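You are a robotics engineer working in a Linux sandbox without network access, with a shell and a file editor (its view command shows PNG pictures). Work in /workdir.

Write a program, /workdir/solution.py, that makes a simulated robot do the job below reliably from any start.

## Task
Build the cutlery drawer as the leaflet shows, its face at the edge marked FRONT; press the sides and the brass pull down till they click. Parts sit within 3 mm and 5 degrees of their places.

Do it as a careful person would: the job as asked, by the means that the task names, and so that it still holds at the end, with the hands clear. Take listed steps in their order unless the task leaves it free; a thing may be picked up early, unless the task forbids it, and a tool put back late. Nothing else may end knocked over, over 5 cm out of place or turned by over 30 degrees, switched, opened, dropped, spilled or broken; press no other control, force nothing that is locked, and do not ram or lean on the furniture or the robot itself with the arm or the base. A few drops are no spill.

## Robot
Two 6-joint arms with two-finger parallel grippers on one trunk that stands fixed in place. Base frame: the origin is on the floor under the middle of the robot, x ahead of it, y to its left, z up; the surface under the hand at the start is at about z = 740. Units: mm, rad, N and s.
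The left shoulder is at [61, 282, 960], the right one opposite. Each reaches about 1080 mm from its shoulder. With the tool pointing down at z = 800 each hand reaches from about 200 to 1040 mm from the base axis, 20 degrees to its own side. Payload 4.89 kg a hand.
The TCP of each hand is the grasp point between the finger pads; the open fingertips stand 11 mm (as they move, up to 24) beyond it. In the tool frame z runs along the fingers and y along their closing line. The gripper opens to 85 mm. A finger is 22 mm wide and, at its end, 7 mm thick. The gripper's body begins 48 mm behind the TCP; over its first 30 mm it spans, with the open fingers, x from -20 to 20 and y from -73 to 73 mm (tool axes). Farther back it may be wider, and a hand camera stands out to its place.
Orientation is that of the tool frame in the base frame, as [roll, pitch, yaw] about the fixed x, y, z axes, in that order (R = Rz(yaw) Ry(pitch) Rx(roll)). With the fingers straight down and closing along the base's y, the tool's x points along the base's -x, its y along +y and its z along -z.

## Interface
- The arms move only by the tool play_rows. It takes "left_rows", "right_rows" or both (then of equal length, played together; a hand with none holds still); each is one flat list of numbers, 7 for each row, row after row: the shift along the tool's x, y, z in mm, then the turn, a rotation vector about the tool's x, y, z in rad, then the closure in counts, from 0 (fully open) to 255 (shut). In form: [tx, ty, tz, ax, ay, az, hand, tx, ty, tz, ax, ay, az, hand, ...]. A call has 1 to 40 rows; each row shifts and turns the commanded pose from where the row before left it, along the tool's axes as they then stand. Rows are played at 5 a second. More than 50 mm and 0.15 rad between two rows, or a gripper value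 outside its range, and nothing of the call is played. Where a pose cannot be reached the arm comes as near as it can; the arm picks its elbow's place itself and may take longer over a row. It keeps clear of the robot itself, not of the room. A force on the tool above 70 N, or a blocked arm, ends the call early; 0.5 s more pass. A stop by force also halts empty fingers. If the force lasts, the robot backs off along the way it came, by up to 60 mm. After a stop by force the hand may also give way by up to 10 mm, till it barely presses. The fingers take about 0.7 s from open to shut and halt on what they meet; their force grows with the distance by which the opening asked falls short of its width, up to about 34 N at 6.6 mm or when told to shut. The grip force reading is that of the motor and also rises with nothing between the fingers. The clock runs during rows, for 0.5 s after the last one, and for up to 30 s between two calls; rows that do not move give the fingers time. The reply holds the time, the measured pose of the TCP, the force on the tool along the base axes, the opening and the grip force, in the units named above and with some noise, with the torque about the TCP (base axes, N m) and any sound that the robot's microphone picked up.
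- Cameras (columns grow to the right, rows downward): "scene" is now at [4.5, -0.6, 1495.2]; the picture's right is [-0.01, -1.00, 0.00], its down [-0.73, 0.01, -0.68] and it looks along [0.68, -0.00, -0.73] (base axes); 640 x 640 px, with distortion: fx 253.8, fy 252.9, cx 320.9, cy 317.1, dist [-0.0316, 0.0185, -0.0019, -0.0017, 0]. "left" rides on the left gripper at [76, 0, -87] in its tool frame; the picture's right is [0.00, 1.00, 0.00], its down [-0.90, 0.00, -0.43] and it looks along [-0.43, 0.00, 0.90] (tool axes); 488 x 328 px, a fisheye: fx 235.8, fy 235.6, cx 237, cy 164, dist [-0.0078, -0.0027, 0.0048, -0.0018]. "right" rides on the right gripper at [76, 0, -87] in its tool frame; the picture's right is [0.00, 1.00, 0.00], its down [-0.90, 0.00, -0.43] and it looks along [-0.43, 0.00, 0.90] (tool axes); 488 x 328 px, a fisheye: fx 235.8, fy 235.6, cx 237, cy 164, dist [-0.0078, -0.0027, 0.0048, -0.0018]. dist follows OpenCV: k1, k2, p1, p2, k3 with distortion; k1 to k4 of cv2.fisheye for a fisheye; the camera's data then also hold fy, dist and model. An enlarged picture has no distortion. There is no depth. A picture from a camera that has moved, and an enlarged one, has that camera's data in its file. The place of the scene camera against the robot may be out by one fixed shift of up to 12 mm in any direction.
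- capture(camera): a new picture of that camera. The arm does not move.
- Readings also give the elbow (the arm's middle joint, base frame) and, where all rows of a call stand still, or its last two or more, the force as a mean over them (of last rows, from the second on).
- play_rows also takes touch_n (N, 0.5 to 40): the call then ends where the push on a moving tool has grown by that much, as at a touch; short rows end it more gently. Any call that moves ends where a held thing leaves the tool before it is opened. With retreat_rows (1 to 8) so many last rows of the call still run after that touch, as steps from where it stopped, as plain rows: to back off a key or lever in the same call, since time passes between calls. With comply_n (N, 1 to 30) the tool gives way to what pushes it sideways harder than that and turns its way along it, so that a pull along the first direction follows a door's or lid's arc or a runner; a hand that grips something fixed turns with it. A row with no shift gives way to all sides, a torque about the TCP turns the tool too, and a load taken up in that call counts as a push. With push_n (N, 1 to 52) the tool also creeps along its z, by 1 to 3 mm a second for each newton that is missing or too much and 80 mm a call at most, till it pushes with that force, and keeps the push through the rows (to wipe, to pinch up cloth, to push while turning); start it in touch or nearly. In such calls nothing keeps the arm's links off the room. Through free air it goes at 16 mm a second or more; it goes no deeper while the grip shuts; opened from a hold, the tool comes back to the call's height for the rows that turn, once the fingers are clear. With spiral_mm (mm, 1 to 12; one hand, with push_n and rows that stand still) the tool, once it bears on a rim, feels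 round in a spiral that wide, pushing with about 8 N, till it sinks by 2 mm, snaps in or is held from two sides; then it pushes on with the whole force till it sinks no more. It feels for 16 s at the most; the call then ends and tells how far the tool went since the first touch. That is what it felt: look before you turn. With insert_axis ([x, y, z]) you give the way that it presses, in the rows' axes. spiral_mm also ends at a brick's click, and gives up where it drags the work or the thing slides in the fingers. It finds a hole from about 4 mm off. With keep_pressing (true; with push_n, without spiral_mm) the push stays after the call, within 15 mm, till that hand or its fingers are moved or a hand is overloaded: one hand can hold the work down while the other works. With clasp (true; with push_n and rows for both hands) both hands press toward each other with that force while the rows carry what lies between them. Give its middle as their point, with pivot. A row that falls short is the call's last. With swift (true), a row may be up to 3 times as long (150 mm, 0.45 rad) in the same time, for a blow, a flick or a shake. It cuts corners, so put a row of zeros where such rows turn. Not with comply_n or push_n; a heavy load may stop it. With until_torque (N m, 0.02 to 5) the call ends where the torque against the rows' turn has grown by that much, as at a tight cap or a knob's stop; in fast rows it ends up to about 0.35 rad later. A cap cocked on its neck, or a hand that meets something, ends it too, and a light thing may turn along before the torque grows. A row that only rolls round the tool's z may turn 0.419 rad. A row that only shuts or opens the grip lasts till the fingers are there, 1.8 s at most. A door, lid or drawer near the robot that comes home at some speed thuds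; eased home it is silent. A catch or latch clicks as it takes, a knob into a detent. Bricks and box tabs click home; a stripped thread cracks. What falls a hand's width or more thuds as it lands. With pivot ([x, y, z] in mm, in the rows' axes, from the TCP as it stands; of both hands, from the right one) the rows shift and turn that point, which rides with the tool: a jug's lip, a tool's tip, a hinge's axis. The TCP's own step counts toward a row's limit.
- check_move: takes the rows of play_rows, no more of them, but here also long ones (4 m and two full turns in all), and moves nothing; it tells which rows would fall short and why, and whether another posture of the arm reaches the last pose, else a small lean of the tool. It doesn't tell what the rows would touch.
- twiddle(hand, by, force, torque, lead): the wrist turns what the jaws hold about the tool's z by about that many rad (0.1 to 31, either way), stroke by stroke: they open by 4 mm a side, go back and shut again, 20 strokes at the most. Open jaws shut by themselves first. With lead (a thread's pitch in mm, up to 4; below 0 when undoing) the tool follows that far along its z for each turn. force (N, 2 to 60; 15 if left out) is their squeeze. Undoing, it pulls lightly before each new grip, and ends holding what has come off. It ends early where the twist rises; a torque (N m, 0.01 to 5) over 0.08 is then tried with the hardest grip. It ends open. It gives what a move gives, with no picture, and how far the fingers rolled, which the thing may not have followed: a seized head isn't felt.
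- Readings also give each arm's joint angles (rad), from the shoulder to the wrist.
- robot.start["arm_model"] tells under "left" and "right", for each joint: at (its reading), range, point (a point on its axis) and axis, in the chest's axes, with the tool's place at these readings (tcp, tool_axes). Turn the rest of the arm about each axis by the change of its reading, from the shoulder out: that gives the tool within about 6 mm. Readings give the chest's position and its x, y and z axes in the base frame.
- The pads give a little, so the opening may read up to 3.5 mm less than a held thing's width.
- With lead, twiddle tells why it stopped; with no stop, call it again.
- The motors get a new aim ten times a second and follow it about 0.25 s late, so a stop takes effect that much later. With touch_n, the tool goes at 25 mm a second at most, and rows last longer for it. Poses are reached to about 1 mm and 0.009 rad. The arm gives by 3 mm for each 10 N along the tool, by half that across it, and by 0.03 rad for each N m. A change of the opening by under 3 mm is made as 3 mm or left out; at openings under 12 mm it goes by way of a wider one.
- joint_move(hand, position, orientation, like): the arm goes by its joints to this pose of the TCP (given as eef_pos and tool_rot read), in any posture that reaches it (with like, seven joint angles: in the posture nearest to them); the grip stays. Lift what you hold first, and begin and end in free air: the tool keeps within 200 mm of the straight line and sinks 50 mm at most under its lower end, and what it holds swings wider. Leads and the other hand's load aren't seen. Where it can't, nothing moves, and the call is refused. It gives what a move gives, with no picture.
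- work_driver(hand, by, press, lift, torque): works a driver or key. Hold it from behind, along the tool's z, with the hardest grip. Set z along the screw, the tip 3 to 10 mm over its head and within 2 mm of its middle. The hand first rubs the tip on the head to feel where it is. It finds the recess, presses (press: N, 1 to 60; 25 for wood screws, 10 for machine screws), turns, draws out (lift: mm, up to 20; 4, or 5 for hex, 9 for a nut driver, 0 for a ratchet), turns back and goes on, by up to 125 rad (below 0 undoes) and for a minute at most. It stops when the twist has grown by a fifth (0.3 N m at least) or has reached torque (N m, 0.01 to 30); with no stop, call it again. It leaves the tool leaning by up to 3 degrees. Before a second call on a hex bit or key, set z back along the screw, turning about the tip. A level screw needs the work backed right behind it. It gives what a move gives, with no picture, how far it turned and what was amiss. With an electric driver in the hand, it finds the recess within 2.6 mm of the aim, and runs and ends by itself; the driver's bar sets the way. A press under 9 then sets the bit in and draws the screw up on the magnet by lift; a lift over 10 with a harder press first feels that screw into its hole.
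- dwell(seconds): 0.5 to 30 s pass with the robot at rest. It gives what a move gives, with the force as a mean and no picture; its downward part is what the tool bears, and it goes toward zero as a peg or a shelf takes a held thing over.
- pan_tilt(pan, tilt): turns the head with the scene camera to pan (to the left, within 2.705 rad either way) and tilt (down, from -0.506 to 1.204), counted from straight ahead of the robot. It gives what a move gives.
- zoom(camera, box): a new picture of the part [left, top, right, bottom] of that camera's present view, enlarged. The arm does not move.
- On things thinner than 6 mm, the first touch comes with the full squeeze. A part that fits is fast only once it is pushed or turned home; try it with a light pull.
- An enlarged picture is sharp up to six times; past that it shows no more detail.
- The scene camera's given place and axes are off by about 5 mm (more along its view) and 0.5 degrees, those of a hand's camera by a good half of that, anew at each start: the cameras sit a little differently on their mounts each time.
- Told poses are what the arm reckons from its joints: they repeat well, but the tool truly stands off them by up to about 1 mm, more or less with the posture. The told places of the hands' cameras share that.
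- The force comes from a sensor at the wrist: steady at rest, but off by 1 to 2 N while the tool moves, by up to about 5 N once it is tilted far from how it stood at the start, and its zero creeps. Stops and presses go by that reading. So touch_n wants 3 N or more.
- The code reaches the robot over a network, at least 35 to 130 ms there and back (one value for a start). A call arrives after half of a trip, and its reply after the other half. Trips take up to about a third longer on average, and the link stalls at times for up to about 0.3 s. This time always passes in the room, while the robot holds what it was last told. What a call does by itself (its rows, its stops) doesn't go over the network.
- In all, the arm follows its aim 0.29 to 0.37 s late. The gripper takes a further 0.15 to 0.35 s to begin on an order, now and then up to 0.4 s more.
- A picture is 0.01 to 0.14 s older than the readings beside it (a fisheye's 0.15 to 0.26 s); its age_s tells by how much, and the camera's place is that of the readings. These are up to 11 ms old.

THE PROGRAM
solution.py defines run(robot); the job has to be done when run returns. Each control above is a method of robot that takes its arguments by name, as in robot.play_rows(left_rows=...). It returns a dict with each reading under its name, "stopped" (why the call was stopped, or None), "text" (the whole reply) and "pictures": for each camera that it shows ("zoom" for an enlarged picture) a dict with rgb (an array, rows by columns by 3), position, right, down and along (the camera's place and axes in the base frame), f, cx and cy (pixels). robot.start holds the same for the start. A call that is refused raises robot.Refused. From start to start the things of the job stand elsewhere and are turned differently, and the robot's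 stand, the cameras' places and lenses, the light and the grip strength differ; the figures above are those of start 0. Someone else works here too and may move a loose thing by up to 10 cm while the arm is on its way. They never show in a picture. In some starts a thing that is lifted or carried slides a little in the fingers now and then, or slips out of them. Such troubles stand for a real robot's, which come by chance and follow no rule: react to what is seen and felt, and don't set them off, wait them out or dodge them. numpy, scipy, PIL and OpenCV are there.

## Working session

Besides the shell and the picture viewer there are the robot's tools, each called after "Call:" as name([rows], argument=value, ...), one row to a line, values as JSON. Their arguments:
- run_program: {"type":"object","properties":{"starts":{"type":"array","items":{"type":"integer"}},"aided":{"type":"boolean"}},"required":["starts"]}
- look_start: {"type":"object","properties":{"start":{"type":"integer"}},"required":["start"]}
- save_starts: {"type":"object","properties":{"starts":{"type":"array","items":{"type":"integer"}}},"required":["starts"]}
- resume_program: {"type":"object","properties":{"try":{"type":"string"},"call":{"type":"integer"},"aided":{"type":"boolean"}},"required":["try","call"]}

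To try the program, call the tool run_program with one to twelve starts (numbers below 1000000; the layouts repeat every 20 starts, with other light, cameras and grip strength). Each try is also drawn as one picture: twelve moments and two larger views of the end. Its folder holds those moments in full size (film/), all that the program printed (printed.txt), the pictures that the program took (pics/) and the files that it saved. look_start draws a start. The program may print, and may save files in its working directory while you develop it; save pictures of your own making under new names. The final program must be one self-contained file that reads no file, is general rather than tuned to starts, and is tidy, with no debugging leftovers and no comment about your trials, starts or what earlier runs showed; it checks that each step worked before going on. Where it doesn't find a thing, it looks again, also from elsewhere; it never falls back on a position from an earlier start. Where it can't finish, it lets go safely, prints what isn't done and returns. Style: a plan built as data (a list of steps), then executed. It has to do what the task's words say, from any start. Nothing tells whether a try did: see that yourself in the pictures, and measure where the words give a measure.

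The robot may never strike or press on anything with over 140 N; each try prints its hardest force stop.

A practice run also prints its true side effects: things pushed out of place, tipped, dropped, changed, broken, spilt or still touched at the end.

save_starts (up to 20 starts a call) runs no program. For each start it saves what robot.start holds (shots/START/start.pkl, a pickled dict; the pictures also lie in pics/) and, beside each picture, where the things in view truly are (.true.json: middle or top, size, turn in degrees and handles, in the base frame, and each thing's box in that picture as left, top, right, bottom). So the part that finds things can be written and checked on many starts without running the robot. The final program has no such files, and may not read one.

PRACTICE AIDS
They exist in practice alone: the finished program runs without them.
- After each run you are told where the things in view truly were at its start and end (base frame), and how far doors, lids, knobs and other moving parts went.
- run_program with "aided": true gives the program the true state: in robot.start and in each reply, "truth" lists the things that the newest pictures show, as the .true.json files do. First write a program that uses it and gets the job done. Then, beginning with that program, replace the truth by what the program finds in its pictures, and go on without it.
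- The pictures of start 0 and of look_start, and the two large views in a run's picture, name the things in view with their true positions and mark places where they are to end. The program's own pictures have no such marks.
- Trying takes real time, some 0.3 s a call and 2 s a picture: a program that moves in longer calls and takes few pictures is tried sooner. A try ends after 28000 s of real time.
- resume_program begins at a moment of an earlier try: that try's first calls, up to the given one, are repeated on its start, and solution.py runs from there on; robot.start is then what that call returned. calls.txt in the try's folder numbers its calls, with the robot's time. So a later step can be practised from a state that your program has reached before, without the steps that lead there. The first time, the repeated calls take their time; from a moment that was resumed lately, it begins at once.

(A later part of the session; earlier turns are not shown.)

```bash
cd /workdir; cat src/80_survey.py
```

```text
# ---------------------------------------------------------------------------------------------
# Finding things
# ---------------------------------------------------------------------------------------------

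SURE, LIKELY, DOUBTFUL = 0.72, 0.6, 0.48
FLOATING = (12.0, 12.0, 12.0, 0.01, 0.01, 0.06)
CLOSE = (4.0, 4.0, 2.0, 0.03, 0.03, 0.04)
STANDING = (6.0, 6.0, 0.05, 0.002, 0.002, 0.06)
SLIDING = (5.0, 5.0, 0.3, 0.001, 0.001, 0.03)
POSTURE_ERROR = (0.7, 0.7, 0.6, 0.0005, 0.0005, 0.001)
SEARCH_ORDER = ("inner front", "back", "face", "till", "right side", "left side", "cross divider",
                "long divider", "short divider", "pull")


def usual_rests(name):
    """How the part stands on the table or in a rack."""
    half = SHAPES[name].half
    return [shift(z=TABLE + floor + half[2]) for floor in (0, RACK_FLOOR)[:1 + (half[1] < 10)]]


def odd_rests(name, floors):
    """How the thing may lie or lean, rolled about its length or with one end raised, at these
    heights above the table."""
    shape = SHAPES[name]
    rolls = np.arange(4 if len(shape.symmetries) > 2 else 8) * np.pi / 4
    slopes = [slope for slope in np.minimum((12, 30) / shape.half[0], 0.72) if slope > 0.19]
    slopes += [-slope for slope in slopes if len(shape.symmetries) < 4]
    turns = [spin(X, roll) for roll in rolls]
    turns += [spin(Y, np.arcsin(slope)) @ turn for slope in slopes for turn in turns[::2]]
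    return [shift(z=TABLE + floor - shape.boxes.at(turn).lowest()) @ turn
            for turn in turns for floor in floors]


def rivals(world, part):
    """The names of the parts, not yet found, that this one may be taken for."""
    return [other.name for other in world.parts
            if other.pose is None and other.name == LOOKALIKES.get(part.name)]


def search(world, part, pictures, rests, spread, region):
    """The best finding of the part in a region of the table, or None."""
    known = world.solids(without=[part]).grown(1.5)
    poses = candidates(pictures, part.shape, rests, spread, known, region, 6)
    return identify(part.name, poses, pictures, spread, known, rivals(world, part))


def search_upright(world, part, pictures, region):
    return search(world, part, pictures, usual_rests(part.name), RESTING, region)


def search_fallen(world, part, pictures, region, floors=(4,)):
    return search(world, part, pictures, odd_rests(part.name, floors), LEANING, region)


def tiles(cell):
    """Enlarged pictures of the whole table."""
    (front, right), (_, left) = cell.world.table
    return [cell.from_afar(np.array([front + 270, y, TABLE]), 280)
            for y in np.linspace(right + 190, left - 190, 5)]


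def sweep(cell):
    """Pictures from the hands, of one piece of the table after the other."""
    for x, y in ((780, 350), (780, -350), (1000, -380), (1000, 380), (560, 400), (560, 0),
                 (560, -400), (950, 0), (850, -600), (850, 600)):
        place = np.array([x, y, TABLE])
        picture = cell.view(cell.nearest(place)[0], place, 330)
        if picture:
            yield picture


def ink(picture, pose, known):
    """The shares of print and of hidden spots on the strip where the word FRONT would be."""
    points = carry(pose, np.mgrid[-70:70:1.0, -105:-65:1.0, 6:7].transpose(1, 2, 3, 0)[:, :, 0])
    pixels = picture.project(points)
    hidden = (known + picture.arms.grown(4)).hide(picture.eye, points.reshape(-1, 3))
    seen = picture.shows(pixels) & ~hidden.reshape(points.shape[:2])
    light = picture.sample(picture.smooth.mean(2), pixels)
    ground = cv2.morphologyEx(light, cv2.MORPH_CLOSE, np.ones((11, 11), np.uint8))
    return np.mean(seen & (light < 0.87 * ground)), np.mean(~seen)


def turn_to_front(world, pictures):
    """Turn the bottom's frame so that the printed edge is its front; returns whether the print
    itself was seen."""
    known = world.solids(without=[world.bottom]).grown(5)
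    poses = [world.bottom.pose, world.bottom.pose @ HALF_TURN["z"]]
    shares = np.array([np.mean([ink(picture, pose, known) for picture in pictures], 0)
                       for pose in poses])
    world.bottom.pose = poses[np.argmax(shares @ (1, 0.01))]
    return shares[:, 0].max() > 0.015


def lying(pose):
    """The bottom's pose, laid flat on the table."""
    return shift(*pose[:2, 3], TABLE + SHAPES["bottom"].half[2]) @ spin(Z, heading(pose))


def fit_hand_mounts(pictures, pose):
    """Fit the bottom, from this pose on, and the mounts of the hands' cameras to the pictures."""
    shape, estimate = SHAPES["bottom"], Estimate(pose, (15, 15, 0.3, 0.001, 0.001, 0.05))
    mounts = list(dict.fromkeys(picture.mount for picture in pictures))
    for mount in mounts:
        mount.adjust(-mount.change)
    sightings = [Sighting(picture, shape, estimate, Boxes()) for picture in pictures]
    fit(sightings, [estimate], (30, 15, 8))
    fit(sightings, [estimate, *mounts], (8, 4, 2))
    for sighting in sightings:
        sighting.estimate = Estimate(estimate.pose, POSTURE_ERROR)
    fit(sightings, [*(sighting.estimate for sighting in sightings), *mounts], (4, 2, 1))
    return judge(pictures, shape, estimate.pose, Boxes())


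def calibrate(cell, far_pictures):
    """Find the bottom, and on it how the cameras sit on their mounts.  Returns the pictures."""
    world, bottom, scene = cell.world, cell.world.bottom, cell.mounts["scene"]
    seen = search(world, bottom, far_pictures, usual_rests("bottom"), FLOATING, world.table)
    if not seen or seen.score < 0.3:
        raise Setback("the drawer's bottom isn't to be seen")
    bottom.pose = lying(seen.pose)
    views = [cell.view(arm, bottom.pose[:3, 3], distance, arm.sign * turn) for arm in cell.arms
             for distance, turn in ((330, -0.3), (280, -1.4), (250, 0.9))]
    pictures = [picture for picture in views if picture]
    crosswise = bottom.pose, bottom.pose @ spin(Z, np.pi / 2)
    finding = fit_hand_mounts(
        pictures, max(crosswise, key=lambda pose: fit_hand_mounts(pictures, pose).evidence))
    if finding.score < 0.3:
        raise Setback("the hands' cameras don't show the drawer's bottom where it seemed to be")
    bottom.pose = finding.pose
    scene.adjust(np.r_[(bottom.pose - seen.pose)[:3, 3] @ cell.overview.told[:3, :3], 0, 0, 0])
    fit([Sighting(picture, bottom.shape, Estimate(bottom.pose, RESTING), Boxes())
         for picture in far_pictures], [scene], (8, 4, 2, 1))
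    return pictures


def find_leaflet(world, picture):
    """The leaflet leans away from the robot; find where its white foot meets the table."""
    half = world.leaflet.shape.half
    rest = shift(z=TABLE + 6) @ spin(X, -0.62) @ shift(z=half[2])
    rim = np.array([(x, 0, -1) for x in np.linspace(-1, 1, 12)]
                   + [(x, 0, z) for x in (-1, 1) for z in np.linspace(-0.9, -0.5, 4)])
    turns = np.array([spin(Z, yaw - np.pi / 2) @ rest for yaw in np.linspace(-0.3, 0.3, 13)])
    (front, right), (rear, left) = world.table
    places = np.mgrid[front + 200:rear:10, right + 250:left - 250:15, 0:1].reshape(3, -1).T
    rates = np.zeros((len(turns), len(places)))
    for (colour, margin), (row, turn) in itertools.product((("white", -8), ("table", 12)),
                                                           enumerate(turns)):
        pixels = picture.project(places[:, None] + carry(turn, rim * (half + margin)))
        rates[row] += picture.sample(np.uint8(picture.colours[colour]), pixels).mean(1)
    row, column = np.unravel_index(rates.argmax(), rates.shape)
    pose = shift(*places[column]) @ turns[row]
    finding = refine([picture], world.leaflet.shape, pose, RESTING, Boxes(), (12, 6))
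    world.leaflet.pose = finding.pose


def sunk(world, part, pictures, above):
    """The finding of the part somewhere straight under a pose, or None."""
    known = world.solids(without=[part])
    poses = (raised(squared(above), -drop) for drop in range(0, 200, 5))
    poses = itertools.takewhile(
        lambda pose: clearance(part.shape.boxes.at(pose), known.grown(-3)) > -3, poses)
    poses = sorted(poses, key=lambda pose: -judge(pictures, part.shape, pose, known).score)
    return identify(part.name, poses[:3], pictures, LEANING, known, rivals(world, part))


def improved(world, part, pictures, finding, gain):
    """A part may be fitted along some of its edges only; vary its pose while that gains enough."""
    known = world.solids(without=[part]).grown(1.5)
    while finding and 0.35 < finding.score < 0.88 - gain:
        poses = variations(pictures, part.shape, finding.pose, known)
        other = identify(part.name, poses, pictures, LEANING, known, rivals(world, part))
        if not other or other.score < finding.score + gain or other.merit < finding.merit:
            break
        finding = other
    return finding


def refit_neighbours(world, pictures, place):
    """Fit the loose parts round a place anew: what has fallen there may have pushed them."""
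    for part in world.loose:
        if np.linalg.norm(part.pose[:2, 3] - place[:2]) < 200:
            known = world.solids(without=[part]).grown(1.5)
            finding = refine(pictures, part.shape, part.pose, CLOSE, known, (5.0, 2.5, 1.2, 0.8))
            if finding.score > max(LIKELY, judge(pictures, part.shape, part.pose, known).score + 0.1):
                part.pose = finding.pose


def search_around(world, part, pictures, near, before):
    """The best finding of a part that stands, or has fallen, near a pose; or None.  The newest
    pictures are searched, also without what is known, and the finding before is weighed anew."""
    refit_neighbours(world, pictures, near[:3, 3])
    shape, known = part.shape, world.solids(without=[part]).grown(1.5)
    region, drawer = world.around(near[:3, 3], 260), world.drawer().boxes.at(world.bottom.pose)
    by_drawer = len(world.built) > 1 and shape.hull.at(near).gap(drawer, 150) < 150
    rests = odd_rests(part.name, (4, 22, 57, 80) if by_drawer else (4, 22))
    others = world.edges(without=[part]), world.solids(without=[part, world.leaflet])
    remainders = [picture.without(*others, world.leaflet.boxes()) for picture in pictures]
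    poses = [before.pose] if before else []
    for views in (pictures, remainders):
        guesses = candidates(views[-3:], shape, rests, LEANING, known, region, 400)
        poses += list(agreed(views, shape, guesses, known, 5))
    findings = [sunk(world, part, pictures, near), search_upright(world, part, pictures, region),
                identify(part.name, poses, pictures, LEANING, known, rivals(world, part))]
    log('   found', [f and (round(f.score, 2), round(f.merit)) for f in findings])
    return improved(world, part, pictures, likeliest(findings), 0.03)


def look_for(cell, part, near):
    """Look for a part near a pose, from more and more sides and each time at the best finding
    so far; returns whether it was found."""
    place, pictures, finding = np.r_[near[:2, 3], TABLE + 20], [], None
    for choice, turn, least in ((0, 0.0, SURE), (0, 1.3, LIKELY), (1, 0.0, LIKELY),
                                (0, -1.3, DOUBTFUL)):
        arm = cell.nearest(place)[choice]
        picture = cell.view(arm, place, 300, turn)
        if picture:
            close_by = surroundings(place, part.shape.half[0] + 90)
            pictures += [picture, cell.zoom(arm.side, picture, close_by),
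                         cell.from_afar(place, 260)]
            finding = search_around(cell.world, part, pictures, near, finding)
            if finding and finding.score > 0.4:
                in_view = np.linalg.norm(finding.pose[:3, 3] - place) < 100
                if cell.world.accept(part, finding, least if in_view else SURE):
                    return True
                place = finding.pose[:3, 3]
    return False


def find_parts(cell, pictures):
    """Find the missing parts, the plainest first.  What is unsure is looked at from close by."""
    world, more = cell.world, sweep(cell)

    def missing():
        return [part for name in SEARCH_ORDER for part in world.parts
                if part.name == name and part.pose is None]

    for count in (2, 4, 4):
        pictures = pictures + list(itertools.islice(more, count if missing() else 0))
        for part in missing():
            world.accept(part, search_upright(world, part, pictures, world.table), SURE)
        for part in missing():
            finding = search_upright(world, part, pictures, world.table)
            if not world.accept(part, finding, SURE):
                finding = likeliest([finding, search_fallen(world, part, pictures, world.table)])
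                if finding and not world.accept(part, finding, SURE) and finding.score > 0.4:
                    look_for(cell, part, finding.pose)


def rack_goes_on(slot, pictures, known):
    """Whether the pictures show the long edges of a rack at this slot."""
    along = slot.axes[0][:, 0]
    points = slot.centres[0] + RACK_HEIGHT / 2 * Z + np.outer(np.linspace(-50, 50, 12), along)
    edges = Edges(points, np.tile(along, (12, 1)), np.tile(20 * Z, (12, 2, 1)), np.zeros(12, bool))
    clarities = [picture.match(seen, 10)[2] for picture in pictures
                 for seen in [picture.visible(edges, known)] if len(seen.points)]
    return len(clarities) > 0 and np.concatenate(clarities).mean() > 0.6


def map_racks(world, pictures):
    """Note the racks under the parts, with their empty slots."""
    known = world.solids().grown(12)
    for slot in (rack_slot(part.shape, part.pose) for part in world.loose):
        if not len(slot) or slot.gap(world.bottom.boxes()) < -5:
            continue
        world.racks += slot
        for step in (-20 * slot.axes[0][:, 1], 20 * slot.axes[0][:, 1]):
            beyond = (slot.at(shift(*(count * step))) for count in range(1, 6))
            world.racks += joined(itertools.takewhile(
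                lambda empty: rack_goes_on(empty, pictures, known), beyond))


def map_table(world, pictures):
    """Note how far the table's top reaches."""
    xs, ys = np.arange(300.0, 1400.0, 10.0), np.arange(-950.0, 951.0, 10.0)
    spots = np.stack(np.meshgrid(xs, ys, [TABLE], indexing="ij"), -1)[:, :, 0]
    bare = np.zeros(spots.shape[:2], np.uint8)
    for picture in pictures:
        pixels = picture.project(spots)
        bare |= picture.shows(pixels) & picture.sample(np.uint8(picture.colours["table"]), pixels)
    bare = cv2.morphologyEx(bare, cv2.MORPH_OPEN, np.ones((4, 4), np.uint8))
    labels = cv2.connectedComponents(bare)[1]
    top = (labels > 0) & (np.bincount(labels.ravel())[labels] > 400)
    rows, columns = xs[top.sum(1) > 15], ys[top.sum(0) > 12]
    if min(len(rows), len(columns)) < 40:
        raise Setback("the table isn't to be seen")
    world.table = np.array([[rows[0] + 22, columns[0]], [rows[-1], columns[-1]]])


def survey(cell):
    """Find everything on the table."""
    world = cell.world
    for arm in cell.arms:
        cell.rest(arm)
    whole = cell.from_afar(np.array([750.0, 0.0, TABLE]), 760)
    map_table(world, [whole])
    far_pictures = tiles(cell)
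    near_pictures = calibrate(cell, far_pictures)
    map_table(world, [whole])
    find_leaflet(world, whole)
    find_parts(cell, far_pictures + near_pictures[::3])
    turn_to_front(world, near_pictures)
    map_racks(world, far_pictures)


def find(cell, part):
    """Find a part that isn't where it was: first near there, then anywhere."""
    if part.last_pose is None or not look_for(cell, part, part.last_pose):
        for arm in cell.arms:
            cell.rest(arm)
        find_parts(cell, tiles(cell))
    if part.pose is None:
        raise Setback(f"the {part.name} isn't to be seen")


def find_lost(cell):
    for part in cell.world.parts:
        if part.pose is None and part.last_pose is not None:
            find(cell, part)


def confirm(world, part, pictures, least, earlier=()):
    """Measure a loose part from close by, and make sure that it is what and where it was: that
    it scores the least that is asked in the newest pictures."""
    twins = [other for other in world.loose if other.name == LOOKALIKES.get(part.name)]
    known, before = world.solids(without=[part]).grown(1.5), part.pose
    names = [twin.name for twin in twins]
    starts = (before, CLOSE), (world.settled(part.shape, squared(before)), STANDING)
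    finding, square = (identify(part.name, [pose], [*earlier, *pictures], spread, known, names)
                       for pose, spread in starts)
    if square and (not finding or square.score > finding.score - 0.05):
        finding = square
    if finding and not earlier:
        finding = improved(world, part, pictures, finding, max(0.14, SURE - finding.score))
    log('   scores', finding and (round(finding.score, 2), round(judge(pictures, part.shape, finding.pose, known).score, 2)))
    if not finding or judge(pictures, part.shape, finding.pose, known).score < least:
        for unsure in [part] + ([] if finding else twins):
            unsure.lose()
        raise Setback(f"the {part.name} isn't where it was")
    part.pose = nearest_alike(part.shape, world.settled(part.shape, finding.pose), before)
    if apart(part.shape, part.pose, before) > 12:
        raise Setback(f"the {part.name} stands otherwise than it seemed")


def measure_drawer(world, pictures, mounts=()):
    """Fit the drawer, as far as it is built, and the given mounts to the pictures; search them
    if the drawer has moved.  Returns its sightings."""
    shape, before = world.drawer(), lying(world.bottom.pose)
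    known = world.solids(without=world.built).grown(3)
    finding = refine(pictures, shape, before, SLIDING, known, (5.0, 2.5, 1.2, 0.8), mounts)
    if finding.score < SURE:
        poses = candidates(pictures, shape, usual_rests("bottom"), RESTING, known,
                           world.around(before[:3, 3], 330), 4)
        poses = [lying(nearest_alike(shape, pose, before)) for pose in poses]
        poses += [before @ shift(*way) for way in 12 * np.array([X, -X, Y, -Y])]
        finding = max([finding] + [refine(pictures, shape, pose, SLIDING, known) for pose in poses],
                      key=lambda found: found.score)
    log('   drawer %.2f' % finding.score)
    close_by = judge(pictures[:1], shape, finding.pose, known)
    world.drawer_doubted = max(finding.score, close_by.score) < 0.4
    if world.drawer_doubted:
        raise Setback("the drawer isn't where it was")
    world.set_drawer(lying(finding.pose))
    estimate = Estimate(world.bottom.pose, SLIDING)
    return [Sighting(picture, shape, estimate, known) for picture in pictures]


def look_at_drawer(cell):
    """Measure the drawer from above, or from afar if no hand gets there; returns the pictures."""
    place = cell.world.bottom.pose[:3, 3]
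    views = (cell.view(arm, place, 290) for arm in cell.nearest(place))
    pictures = [next(filter(None, views), None) or cell.from_afar(place, 300)]
    measure_drawer(cell.world, pictures)
    return pictures


@dataclass
class Refit:
    """A way to fit a part anew: how far the fit may stray, the changes to start it from, round
    by round, and the rating that makes a wider one needless."""
    spread: tuple
    rounds: list
    enough: float = SURE

    def apply(self, part, pictures, known, pivot):
        """How well the pictures bear out the best fit, and its sightings."""
        best = part.pose
        for changes in self.rounds:
            fits = []
            for change in changes:
                estimate = Estimate(pivot @ change @ inverse(pivot) @ best, self.spread, pivot)
                sightings = [Sighting(picture, part.shape, estimate, known) for picture in pictures]
                fit(sightings, [estimate])
                score = judge(pictures, part.shape, estimate.pose, known).score
                fits.append((score - apart(part.shape, estimate.pose, part.pose) / 800, sightings))
            rating, sightings = max(fits, key=lambda fitted: fitted[0])
            best = sightings[0].estimate.pose
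        return rating, sightings


def measure_part(world, part, pictures, pivot, refits, drawer):
    """Fit the part about the pivot, more and more widely while it fits badly, and then together
    with the drawer's sightings and the cameras' mounts.  A wider fit counts only if it is better
    on the whole and hardly worse in any picture.  Returns how well the part fits."""
    known, rating, shares = world.solids(without=[part]).grown(0.5), -np.inf, 0.0
    for refit in refits:
        new_rating, new_sightings = refit.apply(part, pictures, known, pivot)
        new_shares = np.array([judge([picture], part.shape, new_sightings[0].estimate.pose,
                                     known).score for picture in pictures])
        if new_rating > rating + 0.08 and np.all(new_shares > shares - 0.18):
            rating, sightings, shares = new_rating, new_sightings, new_shares
        if rating > refit.enough:
            break
    unknowns = [estimate for sighting in sightings + drawer
                for estimate in (sighting.estimate, sighting.picture.mount)]
    fit(sightings + drawer, list(dict.fromkeys(unknowns)))
    part.pose = sightings[0].estimate.pose
    if drawer:
        world.set_drawer(level(drawer[0].estimate.pose))
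    return rating
```

```bash
cd /workdir; cat src/85_skills.py src/90_plan.py src/95_run.py
```

```text
# ---------------------------------------------------------------------------------------------
# What the hands do
# ---------------------------------------------------------------------------------------------

def slid(sinks, tilts):
    """The fit of a load that may have sunk and turned between the pads."""
    return Refit((1.5, 0.7, 4.0, 0.0005, 0.05, 0.0005),
                 [[shift(z=-sink) @ spin(Y, tilt) for sink in sinks for tilt in tilts],
                  [shift(along) for along in (0, -2.5, 2.5)]])


STILL_HELD = Refit((0.4, 0.05, 0.6, 0.0005, 0.002, 0.0005), [[shift()]], DOUBTFUL)
SLID = slid((0, 6), (0, -0.07, 0.07, -0.18, 0.18))
SLID_FAR = slid((-6, 0, 6, 12, 18), (0, -0.1, 0.1, -0.26, 0.26))
SEATED = Refit((1.5, 1.5, 4.0, 0.03, 0.03, 0.01),
               [[shift(z=rise) for rise in (0, 5, 11)] + [shift(y=off) for off in (-9, -4, 4, 9)]])
NUDGES = ((0, 0), (0, 0), (0, 1.5), (0, -1.5), (2, 0), (-2, 0))
SHAKES = ((0, 0, -1), (1.2, 0, -1.5), (0, 1.2, -1.5), (-1.2, 0, -2), (0, -1.2, -2), (0, 0, -3),
          (0, 0, -4.5))
SHOWING_ROOM = ((0, 0), (40, 0), (0, 40), (40, 80), (100, 80), (170, 80))
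LOOK_DISTANCE = 110.0
GIVE = 0.26
FIRM, GENTLE = 50.0, 12.0


def stand_off(cell, tool, opening):
    """The tool's pose, backed off till the fingers, open or shut, are clear of everything."""
    obstacles, fingers = cell.world.obstacles(), gripper_boxes(opening) + gripper_boxes(0)
    poses = [tool @ shift(z=-back) for back in np.arange(15.0, 120.0, 3.0)]
    return next((pose for pose in poses if fingers.at(pose).gap(obstacles) > 6), poses[-1])


def close_on(arm, part, grasp):
    """Slide the open fingers over the part and shut them on it."""
    start = arm.aim
    met = arm.touch(part.pose @ grasp.tool, 8)
    if not met:
        arm.set_opening(0)
    if met or abs(arm.opening - grasp.width) > 3.5:
        arm.set_opening(grasp.opening)
        arm.move(start, step=15.0)
        raise Setback(f"the {arm.side} hand got no hold of the {part.name}")
    error = difference(arm.pose, part.pose @ grasp.tool) * (1, 0, 1, 0, 1, 0)
    arm.load, arm.grasp = part, grasp
    arm.hold = inverse(grasp.tool @ make_pose(error[:3], error[3:]))


def take(cell, arm, part, grasp):
    """Look at the part from some way off and from close by, then take hold of it."""
    arm.set_opening(grasp.opening)
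    cell.travel(arm, within_reach(arm, part.pose @ grasp.tool @ shift(z=-LOOK_DISTANCE)))
    pictures, least = cell.close_ups(arm, part), 0.3 if holder(cell.arms, part) else 0.42
    confirm(cell.world, part, pictures, least)
    cell.travel(arm, stand_off(cell, part.pose @ grasp.tool, grasp.opening))
    confirm(cell.world, part, cell.close_ups(arm, part), least, earlier=pictures)
    arm.move(stand_off(cell, part.pose @ grasp.tool, grasp.opening))
    close_on(arm, part, grasp)


def let_go(cell, arm):
    """Open the fingers and draw them off the part."""
    arm.load = None
    arm.set_opening(arm.grasp.opening)
    arm.move(stand_off(cell, arm.aim, arm.grasp.opening), step=15.0)


def lift(cell, arm):
    """Raise the load straight up till it is free."""
    part, start = arm.load, arm.aim
    height = free_height(part.boxes(), cell.world.obstacles(without=[part]), 6.0) + 10
    if arm.touch(raised(start, height), 15):
        arm.touch(start, 15)
        let_go(cell, arm)
        raise Setback(f"the {part.name} is stuck")


def pick(cell, transfer, part):
    """Pick the part up, unless the arm holds it already."""
    if transfer.arm.load is not part:
        cell.engage(transfer.arm)
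        take(cell, transfer.arm, part, transfer.grasp)
        lift(cell, transfer.arm)


def show_load(cell, arm):
    """If the scene camera sees a thin load edge on, turn it; returns whether it was turned."""
    place, obstacles = arm.load.pose[:3, 3], cell.world.obstacles(without=[arm.load])
    sight = unit(cell.overview.eye - place)
    if arm.grasp.width > 20 or abs(arm.aim[:3, 1] @ sight) > 0.4:
        return False
    for (inward, rise), turn in itertools.product(SHOWING_ROOM, (0.5, -0.5, 0.8, -0.8, 1.2, -1.2)):
        nearer = place + inward * toward_base(arm, place) + rise * Z
        pose = shift(*nearer) @ spin(Z, turn) @ shift(*-place) @ arm.aim
        posture = arm.posture(pose)
        if (abs(pose[:3, 1] @ sight) > 0.5 and clearance(arm.moving().at(pose), obstacles) > 12
                and posture.easy and abs(posture.turn - arm.posture(arm.aim).turn) < 2):
            cell.travel(arm, pose)
            return True
    return False


def measure_load(cell, arm, with_drawer=False, edge_on=False):
    """Measure how the load sits between the pads, along which it may have slid."""
    world, part, tool = cell.world, arm.load, arm.pose
    pictures = cell.close_ups(arm, part, [part, *world.built] if with_drawer else [part])
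    drawer = measure_drawer(world, pictures, [pictures[-1].mount]) if with_drawer else []
    pivot = tool @ shift(z=6) @ spin(Y, np.arctan2(tool[2, 0], tool[2, 2]))
    refits = [STILL_HELD, SLID, SLID_FAR] if edge_on else [SLID, SLID_FAR]
    measure_part(world, part, pictures, pivot, refits, drawer)
    arm.hold = inverse(tool) @ part.pose


def set_down(cell, arm, goal):
    """Carry the load to a place on the table and leave it there."""
    part = arm.load
    cell.travel(arm, raised(goal, TRAVEL_MARGIN + 5) @ inverse(arm.hold))
    show_load(cell, arm)
    measure_load(cell, arm)
    cell.travel(arm, raised(goal, 8) @ inverse(arm.hold))
    arm.touch(raised(goal, -6) @ inverse(arm.hold), 4)
    part.pose = goal
    let_go(cell, arm)


def hand_over(cell, part, giver, meeting, taker):
    """Pass the part from one hand to the other."""
    pick(cell, giver, part)
    cell.travel(giver.arm, meeting @ inverse(giver.arm.hold))
    measure_load(cell, giver.arm)
    expected = part.pose
    try:
        take(cell, taker.arm, part, taker.grasp)
    finally:
        part.pose = expected if part.pose is None else part.pose
        giver.arm.hold = inverse(giver.arm.pose) @ part.pose
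    let_go(cell, giver.arm)
    cell.travel(giver.arm, giver.arm.aim @ shift(z=-50))
    cell.rest(giver.arm)


def line_up(cell, arm, tool_at, height):
    """Bring the load to this height over its seat, and correct its place by sight."""
    world, part = cell.world, arm.load
    cell.travel(arm, tool_at(height + 20))
    edge_on = show_load(cell, arm)
    measure_load(cell, arm, with_drawer=True)
    if edge_on:
        cell.travel(arm, tool_at(height + 20))
    for _ in range(4):
        arm.move(tool_at(height))
        expected = inverse(world.bottom.pose) @ part.pose
        measure_load(cell, arm, with_drawer=True, edge_on=edge_on)
        if apart(part.shape, inverse(world.bottom.pose) @ part.pose, expected) < 1.5:
            break
    arm.move(tool_at(height))


def ease_down(arm, tool_at, way, free):
    """Lower the load through heights and offsets, and at the last one give way to what pushes it
    aside.  Returns how much harder it is borne than when it hung free."""
    for _ in range(4):
        poses = [tool_at(*place) for place in way for _ in range(2)]
        if arm.play(poses + poses[-1:] * 4, touch_n=20):
            return np.inf
        push, way = arm.force - free, way[-1:]
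        log('   rim', way[0][0], 'force', push, arm.link.readings[arm.side + "_moment"])
        if np.hypot(*push[:2]) < 1.1:
            break
        arm.hold = inverse(arm.aim) @ shift(*-unit(push * (1, 1, 0))) @ arm.aim @ arm.hold
    return push[2]


def pass_rim(arm, tool_at, rim):
    """Ease the load past a rim, shaking it a little, and in a deep groove also past its taper;
    returns whether it goes freely."""
    arm.play([arm.aim] * 6)
    free, shakes = arm.force, [(rim + z, x, y) for x, y, z in SHAKES]
    return (not arm.touch(tool_at(rim + 1.5), 8) and ease_down(arm, tool_at, shakes, free) < 1.4
            and (rim < 40 or ease_down(arm, tool_at, [(rim - 7,), (rim - 10,)], free) < 6))


def insert(cell, arm, step, seat):
    """Hold the load over its seat, line it up by sight and lower it in.  If it catches on a rim,
    try again, later also a little aside."""
    world, part, top = cell.world, arm.load, step.rims[0]

    def tool_at(height, x=0.0, y=0.0):
        over = shift(x, y - step.lead * np.clip(height / top, 0, 1), height)
        return world.bottom.pose @ over @ seat @ shift(*nudge) @ inverse(arm.hold)

    cell.engage(arm)
    for nudge in NUDGES:
        line_up(cell, arm, tool_at, top + 5)
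        seen = arm.hold
        if all(pass_rim(arm, tool_at, rim) for rim in step.rims):
            if step.rub:
                arm.touch(tool_at(1), 5)
                arm.play([tool_at(1, step.rub * x) for x in (0, 0.5, 1, 1, 0, -1, -1, -1, 0, 0)])
            arm.touch(tool_at(-3), 20 if part.shape.catches else 10)
        short = (inverse(world.bottom.pose) @ part.pose)[2, 3] - seat[2, 3]
        log('   short %.1f' % short, nudge)
        if cell.clicked or short < min(step.rims[-1] / 2, 12):
            return let_go(cell, arm)
        arm.hold = seen
        arm.move(raised(arm.aim, top + 20 - short), step=14.0)
    world.drawer_doubted = True
    raise Setback(f"the {part.name} doesn't go in")


def fingertip_on(cell, places, dragged=()):
    """Set shut fingertips on the first of the places; returns their arm and its force reading
    from before the touch."""
    plan = plan_fingertip(cell.arms, places, cell.world.obstacles(without=dragged))
    if plan is None:
        raise Setback("no hand reaches the place to press on")
    arm, pose = plan
    cell.engage(arm)
    arm.set_opening(0)
    if arm.opening > 3.5:
        arm.set_opening(arm.opening + 18)
        raise Setback(f"something is still between the fingers of the {arm.side} hand")
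    cell.travel(arm, raised(pose, 15))
    free = arm.force
    if not arm.touch(raised(pose, -12), 5):
        arm.move(raised(pose, 15))
        raise Setback("there was nothing to press on")
    return arm, free


def press(cell, part, place, force):
    """Press on a place on the part's top, harder and harder up to the force or till it clicks.
    The push is aimed into the bottom, so as not to lever the drawer.  Returns the tool's pose."""
    bottom, point = cell.world.bottom.pose, carry(part.pose, (*place, part.shape.half[2]))
    foot = carry(bottom, np.clip(carry(inverse(bottom), point), -123, 123) * (1, 1, 0))
    arm, free = fingertip_on(cell, [point])
    start, latched = arm.aim, cell.link.latched
    excess = gripper_boxes(0).at(start).gap(part.boxes())
    log('   excess at touch %.1f' % excess)
    if excess > 3.2:
        part.pose = raised(part.pose, excess)
        raise Setback(f"the {part.name} stands higher than it seemed")
    for _ in range(12):
        push = arm.force - free
        wanted = min(push[2] + 20, force + 7) * unit(point - foot)
        log('   pressing', arm.pose[:3, 3] - start[:3, 3], arm.aim[:3, 3] - start[:3, 3], push, 'wanted', wanted)
        if (push[2] > force or cell.link.latched != latched
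                or arm.play([shift(*(GIVE * (push - wanted))) @ arm.aim] * 3)):
            break
    pressed = arm.pose
    log('   pressed', arm.pose[:3, 3] - start[:3, 3], arm.force - free, 'excess %.1f' % gripper_boxes(0).at(pressed).gap(part.boxes()))
    arm.move(start, raised(start, 15), step=15.0)
    return pressed


def click_home(cell, parts):
    """Press on the first of the parts, and on all of them if a catch has popped open, till all
    catches hold; returns whether they do."""
    parts = [part for part in parts if part.shape.catches]
    suspects = parts if cell.link.popped else parts[:1]
    for part, place in ((part, place) for part in suspects for place in part.shape.catches):
        if cell.link.latched < len(parts):
            press(cell, part, place, FIRM)
    return cell.link.latched >= len(parts)


def drag(cell, part, place, way, force):
    """Draw a part over the table with the fingertips, which press on a place on its top."""
    arm, _ = fingertip_on(cell, np.linspace(place, place + way, 6), [part])
    poses = arm.way(arm.aim, shift(*way) @ arm.aim, max(5.0, np.linalg.norm(way) / 36))
    arm.play([arm.aim] * 3 + poses, push_n=force, touch_n=force + 18)
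    part.pose = shift(*way) @ part.pose
    arm.move(raised(arm.aim, 30), step=15.0)


def inspect(cell, part, seat):
    """Look at a part in its seat; returns its shift and turn from there."""
    world, place = cell.world, part.pose[:3, 3]
    arm = min(cell.arms, key=lambda arm: np.linalg.norm(arm.aim[:3, 3] - place))
    if np.linalg.norm(arm.aim[:3, 3] - place) < 150:
        cell.travel(arm, within_reach(arm, arm.aim @ shift(z=-60)))
    else:
        cell.view(arm, place, 220)
    pictures = cell.close_ups(arm, part, [part, *world.built])
    drawer = measure_drawer(world, pictures, [pictures[-1].mount])
    part.pose = world.bottom.pose @ seat
    score = measure_part(world, part, pictures, part.pose, [SEATED], drawer)
    if score < 0.35 and not cell.clicked:
        part.lose()
        raise Setback(f"the {part.name} isn't in its seat")
    log('   off', (difference(part.pose, world.bottom.pose @ seat) * K6).round(1))
    return difference(part.pose, world.bottom.pose @ seat)


def get_clear(cell):
    """Raise the hands that are low."""
    world = cell.world
    for arm in cell.arms:
        arm.aim = arm.pose
        boxes = arm.moving().at(arm.aim)
        if boxes.lowest() < TABLE + 110:
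            height = free_height(boxes, world.obstacles(without=[arm.load]), 8.0)
            arm.touch(raised(arm.aim, height + (0 if arm.load else 15)), 15)
        if not arm.load and arm.aim[2, 3] < TABLE + 140:
            cell.travel(arm, within_reach(arm, raised(arm.aim, TABLE + 150 - arm.aim[2, 3])))


# ---------------------------------------------------------------------------------------------
# The leaflet's steps
# ---------------------------------------------------------------------------------------------

@dataclass(eq=False)
class Step:
    """A part and its seat.  The rims are the heights over the seat at which the part enters
    holes or grooves.  It starts down in front of its seat by the lead, to keep it off its
    neighbours.  Just over its seat it moves to and fro by the rub, to drop into a notch."""
    part: str
    seat: np.ndarray
    rims: tuple
    lead: float = 0.0
    rub: float = 0.0


ACROSS = np.pi / 2
ASSEMBLY = [
    Step("left side", seat("left side", -123, 0, yaw=ACROSS), (9,)),
    Step("right side", seat("right side", 123, 0, yaw=ACROSS), (9,)),
    Step("inner front", seat("inner front", 0, -123), (68,)),
    Step("back", seat("back", 0, 123), (68,)),
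    Step("cross divider", seat("cross divider", 0, 58), (68,)),
    *(Step("long divider", seat("long divider", x, -32.5, yaw=ACROSS), (68, 45))
      for x in LONG_SLOTS),
    *(Step("short divider", seat("short divider", x, 90.5, yaw=ACROSS), (68, 45))
      for x in SHORT_SLOTS),
    Step("face", seat("face", 0, -145.2, foot=3), (77, 20), lead=2.5),
    Step("pull", seat("pull", 0, -153.4, foot=82), (16,), rub=3.5),
    Step("till", seat("till", 0, 88, foot=57), (23,), lead=1.5),
]


# ---------------------------------------------------------------------------------------------
# Carrying out the plan
# ---------------------------------------------------------------------------------------------

ATTEMPTS = 12
TOLERANCE = 2.0


def park(cell, part, onward=None, site=None):
    """Set the part down clear of the drawer and of its way to a new site; returns whether there
    was a way to."""
    bottom = cell.world.bottom
    site = bottom.pose if site is None else site
    keep_clear = (swept(bottom.shape.boxes, bottom.pose, site).grown(-30)
                  + finished_drawer(ASSEMBLY).at(site))
    transfer = plan_parking(cell.arms, cell.world, part, keep_clear, onward)
    if transfer:
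        pick(cell, transfer, part)
        set_down(cell, transfer.arm, transfer.goal)
    return transfer is not None


def pass_on(cell, part, goal):
    """Get the part from one hand into the other; returns whether there was a way to."""
    handover = plan_handover(cell.arms, cell.world, part, goal)
    if handover:
        hand_over(cell, part, *handover)
    return handover is not None


def draw_out(cell, part):
    """Draw the part to where it is easier to take; returns whether there was a way to."""
    way = None if holder(cell.arms, part) else plan_drag(cell.arms, cell.world, part)
    if way is not None:
        before = part.pose[:3, 3]
        drag(cell, part, top_of(part), way, 8)
        part.lose()
        get_clear(cell)
        find(cell, part)
        followed = np.linalg.norm(part.pose[:3, 3] - before) > 25
        part.snags = () if followed else (*part.snags, unit(way))
    return way is not None


def prepare(cell):
    """Clear a site that the arms reach well, bring the bottom there and read its print."""
    world, bottom = cell.world, cell.world.bottom
    if world.drawer_doubted:
        look_at_drawer(cell)
    find_lost(cell)
    site = plan_site(cell.arms, world, ASSEMBLY)
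    log('site', site[:2, 3] - bottom.pose[:2, 3])
    hindrances = in_the_way(world, site, ASSEMBLY) + [arm.load for arm in cell.arms if arm.load]
    for part in reversed(dict.fromkeys(hindrances)):
        if not park(cell, part, site=site):
            draw_out(cell, part)
            raise Setback(f"the {part.name} is in the way")
    way = site[:3, 3] - bottom.pose[:3, 3]
    if np.linalg.norm(way) > 10:
        drag(cell, bottom, top_of(bottom) + 60 * unit(way), way, 20)
    pictures = look_at_drawer(cell)
    if not turn_to_front(world, pictures):
        raise Setback("the word FRONT isn't to be seen")
    room, planned_room = (room_to_build(world, pose, ASSEMBLY) for pose in (bottom.pose, site))
    if apart(bottom.shape, bottom.pose, site) > 35 or room < min(3, planned_room - 3):
        raise Setback("the bottom isn't at its site")


def fetch(cell, part, step):
    """Get the part into a hand that can seat it; returns the transfer that is left to do."""
    world = cell.world
    for _ in range(4):
        goal = world.bottom.pose @ step.seat
        transfer = plan_transfer(cell.arms, world, part, goal)
        if transfer:
            pick(cell, transfer, part)
            return transfer
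        if not (park(cell, part, onward=goal) or pass_on(cell, part, goal)
                or draw_out(cell, part) or park(cell, part)):
            break
    if not holder(cell.arms, part):
        for doubted in [other for other in world.loose if other.boxes().gap(part.boxes()) < 25]:
            doubted.lose()
    raise Setback(f"no hand can take the {part.name} to its seat")


def secure(cell, part, step):
    """Press the part home and make sure that it is; returns whether it is."""
    world = cell.world
    seat = inverse(world.bottom.pose) @ nearest_alike(
        part.shape, world.bottom.pose @ step.seat, part.pose)
    fast = click_home(cell, [part, *world.built])
    off = inspect(cell, part, seat)
    if part.shape.catches:
        return fast
    if np.hypot(*off[:2]) > TOLERANCE or np.abs(off[3:]).max() > 0.06:
        return False
    if abs(off[2]) < TOLERANCE:
        return True
    part.pose = upright(part.shape, part.pose)
    fingers = gripper_boxes(0).at(press(cell, part, (0, 0), GENTLE))
    return fingers.gap(part.shape.boxes.at(world.bottom.pose @ seat)) < TOLERANCE


def nearly_seated(cell, part, step):
    goal = cell.world.bottom.pose @ step.seat
    off = np.abs(difference(nearest_alike(part.shape, part.pose, goal), goal))
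    limits = 4, 4, min(12, step.rims[-1] - 2), 0.1, 0.1, 0.05
    return not holder(cell.arms, part) and np.all(off < limits)


def build_in(cell, step):
    """Take a part to its seat, unless it is there, and see it home."""
    world, part = cell.world, cell.world.next_part(step.part)
    if world.drawer_doubted:
        look_at_drawer(cell)
    if cell.clicked:
        part.pose = world.bottom.pose @ step.seat
    if not holder(cell.arms, part):
        find_lost(cell)
    if part.pose is None:
        find(cell, part)
    if not (nearly_seated(cell, part, step) and secure(cell, part, step)):
        transfer = fetch(cell, part, step)
        log('transfer', transfer.arm.side, transfer.cost)
        insert(cell, transfer.arm, step, inverse(world.bottom.pose) @ transfer.goal)
        if not secure(cell, part, step):
            raise Setback(f"the {part.name} doesn't go home")
    part.seat = step.seat
    world.set_drawer(world.bottom.pose)


def check_catches(cell):
    if not click_home(cell, cell.world.built):
        raise Setback("not all catches were heard to click")


def finish(cell):
    """Set down what is still held, and take the hands away."""
    for arm in cell.arms:
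        if arm.load and not park(cell, arm.load):
            raise Setback(f"there is no place to leave the {arm.load.name}")
    get_clear(cell)
    for arm in cell.arms:
        cell.rest(arm)


def start_afresh(cell, step=None):
    """Set down what is held, take the hands away, and doubt the drawer and the step's part."""
    cell.world.drawer_doubted = True
    part = step and cell.world.next_part(step.part)
    finish(cell)
    if part and part.pose is not None:
        part.lose()


def persist(cell, action, *arguments):
    """Carry out an action, and after a setback try it again; afresh, if that setback has come
    before.  Returns the last setback if all attempts fail, else None."""
    troubles = []
    for _ in range(ATTEMPTS):
        try:
            if troubles:
                get_clear(cell)
                if troubles.count(troubles[-1]) % 2 == 0:
                    start_afresh(cell, *arguments)
            action(cell, *arguments)
            return None
        except Setback as setback:
            log('SETBACK', setback)
            troubles.append(str(setback))
    return troubles[-1]


PLAN = [("finding the parts", survey), ("laying out the bottom", prepare),
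        *((f"building in the {step.part}", build_in, step) for step in ASSEMBLY),
        ("making sure of the catches", check_catches)]


def run(robot):
    cell = Cell(robot, [step.part for step in ASSEMBLY])
    for index, (_, action, *arguments) in enumerate(PLAN):
        trouble = persist(cell, action, *arguments)
        if trouble:
            print(f"Given up: {trouble}. Not done: {', '.join(name for name, *_ in PLAN[index:])}.")
            break
    trouble = persist(cell, finish)
    if trouble:
        print(f"The hands aren't clear: {trouble}.")
```

```bash
cd /workdir; cat dev/t_site3.py; cat /tmp/site_b.txt
```

```text
exec(open('/workdir/dev/snap.py').read())
import os
seen=set()
for r in [r for r in sorted(os.listdir('/workdir/runs'),reverse=True) if r[:3] in ('023','024','025','026','027','028') and os.path.exists(f'/workdir/runs/{r}/state_02.pkl') and os.path.exists(f'/workdir/runs/{r}/state_01.pkl')]:
    L=int(r.split('start')[1])%20
    if L in seen: continue
    s1,w1,arms=load_state(r,1); _,w2,_=load_state(r,2)
    if any(p.pose is None for p in w1.parts): continue
    seen.add(L)
    site=plan_site(arms,w1,ASSEMBLY)
    face=SHAPES['face'].hull.at(site@ASSEMBLY[10].seat).corners()[0][:,0]
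    print(L,r,'table',w1.table[0,0],'start',w1.bottom.pose[:2,3].round(),'yaw %.0f'%np.degrees(heading(site)),'move',(site-w1.bottom.pose)[:2,3],'edge: bottom %.0f face mid %.0f'%(SHAPES['bottom'].hull.at(site).corners()[...,0].min()-w1.table[0,0],face.mean()-w1.table[0,0]),'room %.0f'%room_to_build(w1,site,ASSEMBLY),'rehearse %.0f'%rehearse(arms,w1,site,ASSEMBLY),flush=True)
```

```bash
cd /workdir; ls runs/030_start28 | head -30; cat dev/t_find.py; cat dev/hooks.py; cat dev/hooks2.py; cat dev/x_drop.py; cat dev/x_a.py
```

```text
calls.txt
film
film.png
log.txt
pics
printed.txt
snap_193_find.pkl
snap_197_find.pkl
snap_203_find.pkl
snap_217_find.pkl
snap_228_find.pkl
snap_232_find.pkl
snap_238_find.pkl
snap_245_find.pkl
snap_263_find.pkl
snap_268_find.pkl
snap_275_find.pkl
snap_282_find.pkl
snap_316_find.pkl
snap_320_find.pkl
snap_328_find.pkl
snap_335_find.pkl
snap_352_find.pkl
snap_356_find.pkl
snap_364_find.pkl
snap_371_find.pkl
snap_415_find.pkl
snap_419_find.pkl
snap_425_find.pkl
snap_431_find.pkl
# replay search_around on find-snaps
exec(open('/workdir/dev/snap.py').read())
rows=[]
def log(*a): print(*[str(x).replace('np.float64','') for x in a])
for a in sys.argv[1:]:
    d,w,part,pics=load_snap(a); t=time.time()
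    f=search_around(w,part,pics,d['last'],None)
    print(a,part.name,f and (round(f.score,2),f.pose[:3,3].round(0),'up',f.pose[2,:3].round(2)),round(time.time()-t,1))
    part.pose=f.pose if f else None; row=[]
    for p in pics[-3:]:
        im=np.ascontiguousarray(p.rgb); up=500/im.shape[0]
        row.append(overlay(w,part,p,up,drawer=False) if f else cv2.resize(im,None,fx=up,fy=up,interpolation=cv2.INTER_AREA))
    row=np.hstack(row); rows.append(np.pad(row,((0,0),(0,max(0,2000-row.shape[1])),(0,0)))[:,:2000])
cv2.imwrite('/workdir/pics/v.png',np.vstack(rows)[...,::-1])
# ---- development hooks (never part of the final program) ----
import time, pickle, traceback
np.set_printoptions(precision=2, suppress=True, linewidth=200)
K6 = np.array([1, 1, 1, 1e3, 1e3, 1e3])
NAMES={'drawer bottom':'bottom','drawer back':'back','drawer face':'face','top till':'till','left drawer side':'left side','right drawer side':'right side','edge pull':'pull'}
LOG = open("log.txt", "w")
def log(*a):
    print(*a, file=LOG, flush=True)
def true_parts(truth):
    out=[]
    for t in truth:
        n=NAMES.get(t['name'],t['name'])
        if n not in SHAPES: continue
        P=shift(*t['centre'])@spin(Z,np.radians(t['yaw']))
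        if 'side' in n: P=P@spin(Z,np.pi/2)@shift(z=4.5)
        if n=='face': P=P@shift(y=-11.5,z=0.5)
        if n=='cross divider' and t.get('tilt',0)>60: P=P@spin(X,np.pi/2)
        out.append((n,P,t))
    return out
def err(part, truth):
    es=[difference(part.pose@S,P) for n,P,t in true_parts(truth) if n==part.name for S in (part.shape.symmetries if part.name!='bottom' else [np.eye(4)])]
    return min(es,key=lambda e:np.linalg.norm(e[:3])+50*np.linalg.norm(e[3:])) if es else None
# ---- tracing ----
CELL = []
def _truth(): return CELL[0].link.readings.get('truth') or []
def _now(): return '%.0f' % CELL[0].link.readings['time_s']
CALLS=[0]
_call = Link.call
def _call2(self, control, **a):
    CALLS[0] += 1
    r = _call(self, control, **a)
    h = r['text'].partition('heard:')[2].strip()
    if h or (r['stopped'] and 'as was asked' not in r['stopped']): log('   call', CALLS[0], control, '|', (r['stopped'] or '')[:90], '| heard', h)
    return r
Link.call = _call2
_init = Cell.__init__
def _init2(self, *a):
    _init(self, *a); CELL.append(self)
Cell.__init__ = _init2
SHOTS = []
_pic = Cell.picture
def _pic2(self, data, camera):
    p = _pic(self, data, camera); p.data, p.cam, p.n = data, camera, CALLS[0]; return p
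Cell.picture = _pic2
def trace(name, after=None):
    f = globals()[name]
    @__import__('functools').wraps(f)
    def g(*a, **k):
        log(f'[{_now()}s #{CALLS[0]} cpu{time.process_time():.0f}]', name, *[getattr(x, 'name', None) or getattr(x, 'part', None) or getattr(x, 'side', '') for x in a if not isinstance(x,(Cell,World))])
        r = f(*a, **k)
        if after: after(r, *a)
        return r
    globals()[name] = g
def _e(part):
    e = err(part, _truth()) if part.pose is not None else None
    return None if e is None else (e * K6).round(1)
def _snap(tag, world, part, pictures):
    pickle.dump(dict(tag=tag, part=world.parts.index(part), last=part.last_pose, truth=_truth(), pics=[(p.data, p.cam, p.mount.pose, (p.arms.centres, p.arms.axes, p.arms.halves)) for p in pictures],
        parts=[(p.name, p.pose, p.seat) for p in world.parts + [world.leaflet]], racks=(world.racks.centres, world.racks.axes, world.racks.halves), table=world.table, tools=[a.pose for a in CELL[0].arms]), open(f'snap_{CALLS[0]:03d}_{tag}.pkl', 'wb'))
_confirm = confirm
def confirm(world, part, pictures, least, earlier=()):
    b = part.pose; _snap('confirm', world, part, [*earlier, *pictures])
    _confirm(world, part, pictures, least, earlier)
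    log('   confirm', (difference(part.pose, b) * K6).round(1), 'err', _e(part))
_mp = measure_part
def measure_part(world, part, pictures, pivot, searches, drawer):
    b = part.pose; _snap('measure', world, part, pictures)
    r = _mp(world, part, pictures, pivot, searches, drawer)
    e = err(world.bottom, _truth())
    log('   part %.2f' % r, (difference(part.pose, b) * K6).round(1), 'err', _e(part), *(['drawer', (difference(world.bottom.pose, LASTB[0]) * K6).round(1)[[0,1,5]], 'err', None if e is None else e[:3].round(1)] if drawer else []))
    return r
_sa = search_around
def search_around(world, part, pictures, near, before):
    keep, part.last_pose = part.last_pose, near; _snap('find', world, part, pictures); part.last_pose = keep
    r = _sa(world, part, pictures, near, before)
    if r: log('   at', r.pose[:3,3], 'up', r.pose[2,:3], 'err', _e(Part(part.name, r.pose)))
    return r
LASTB=[None]
_md = measure_drawer
def measure_drawer(world, pictures, *a):
    LASTB[0] = world.bottom.pose
    return _md(world, pictures, *a)
for _n in ('survey', 'prepare', 'build_in', 'find', 'look_for', 'pick', 'set_down', 'insert', 'press', 'inspect', 'drag', 'hand_over', 'get_clear', 'park', 'secure'):
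    if _n in globals(): trace(_n)
def _state(cell):
    w = cell.world
    return dict(parts=[(p.pose, p.seat, p.last_pose) for p in w.parts + [w.leaflet]], racks=(w.racks.centres, w.racks.axes, w.racks.halves), table=w.table,
        mounts={k: m.pose for k, m in cell.mounts.items()}, closures=[a.closure for a in cell.arms], aims=[a.aim for a in cell.arms], start=START[0])
START = []
_persist = persist
def persist(cell, action, *a):
    index = next((i for i, p in enumerate(PLAN) if p[1] is action and p[2:] == a), len(PLAN))
    log(f'STEP {index} #{CALLS[0]}', a[0].part if a else '')
    pickle.dump(dict(_state(cell), index=index, calls=CALLS[0]), open(f'state_{index:02d}.pkl', 'wb'))
    return _persist(cell, action, *a)
PLAN = [(n, globals()[f.__name__], *a) for n, f, *a in PLAN]
RESUME, STOP_AT, LOST = None, None, None
_run0 = run
def _run(robot):
    if not RESUME:
        START.append({k: v for k, v in robot.start.items() if k != 'truth'})
        return _run0(robot)
    s = pickle.load(open(f'/workdir/runs/{RESUME[0]}/state_{RESUME[1]:02d}.pkl', 'rb')); START.append(s['start'])
    now = dict(robot.start); robot.start = {**s['start'], **now, 'pictures': s['start']['pictures'], 'arm_model': s['start']['arm_model']}
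    cell = Cell(robot, [st.part for st in ASSEMBLY]); w = cell.world; CALLS[0] = s['calls']
    for p, v in zip(w.parts + [w.leaflet], s['parts']): p.pose, p.seat, p.last_pose = v
    w.racks, w.table = Boxes(*s['racks']), s['table']
    for k, m in cell.mounts.items(): m.pose = m.prior = s['mounts'][k]
    cell.link.latched = sum(bool(p.shape.catches) for p in w.built)
    for a, c, aim in zip(cell.arms, s['closures'], s['aims']): a.closure, a.aim = c, aim
    if LOST:
        CALLS[0] = LOST[0]; p = w.next_part(LOST[1]); p.pose = shift(*LOST[2]); p.lose()
        for a in cell.arms: a.aim, a.closure = a.pose, int(round(255 * (1 - min(a.opening / 85, 1))))
        get_clear(cell)
    for _, action, *a in PLAN[s['index']:STOP_AT]:
        if persist(cell, action, *a): break
def run(robot):
    try:
        _run(robot)
    except Exception:
        log(traceback.format_exc()); print('EXC', traceback.format_exc()[-300:])
    log('end', _now(), CALLS[0], 'cpu', time.process_time())
# ---- practice only: let parts fall while they are carried, to exercise the recovery ----
DROP = dict(rng=None, done=set(), chance={'face': 0.9, 'pull': 0.5, 'till': 0.6}, other=0.3)
_play0 = Arm.play
def _play_drop(self, poses, **options):
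    if DROP['rng'] is None:
        DROP['rng'] = np.random.default_rng(int(abs(self.link.readings['right_eef_pos'][0] * 1000 + CELL[0].overview.eye[2] * 77)))
    rng, part = DROP['rng'], self.load
    if part and not options and len(poses) >= 5 and id(part) not in DROP['done'] and len(CELL[0].world.loose) < 14:
        DROP['done'].add(id(part))
        if rng.random() < DROP['chance'].get(part.name, DROP['other']):
            k = int(rng.integers(1, len(poses)))
            poses = (poses + poses[-1:] * 3)[:k + 2]
            rows, aims = self.rows(poses[-40:])
            for row in rows[-3:]: row[6] = int(255 * (1 - (self.grasp.width + 7) / 85))
            self.link.call('play_rows', **{f'{self.side}_rows': sum(rows, [])})
            self.aim = self.pose
            self.link.call('play_rows', **{f'{self.side}_rows': [0, 0, 0, 0, 0, 0, 255]})
            log('   TESTDROP', part.name, (self.pose @ self.hold)[:3, 3], 'opening', self.opening)
            self.follow_load('')
            return None
    return _play0(self, poses, **options)
Arm.play = _play_drop
ATTEMPTS = 7
RESUME=('028_start28',2); STOP_AT=4; LOST=(188,'left side',(825,173,850))
```

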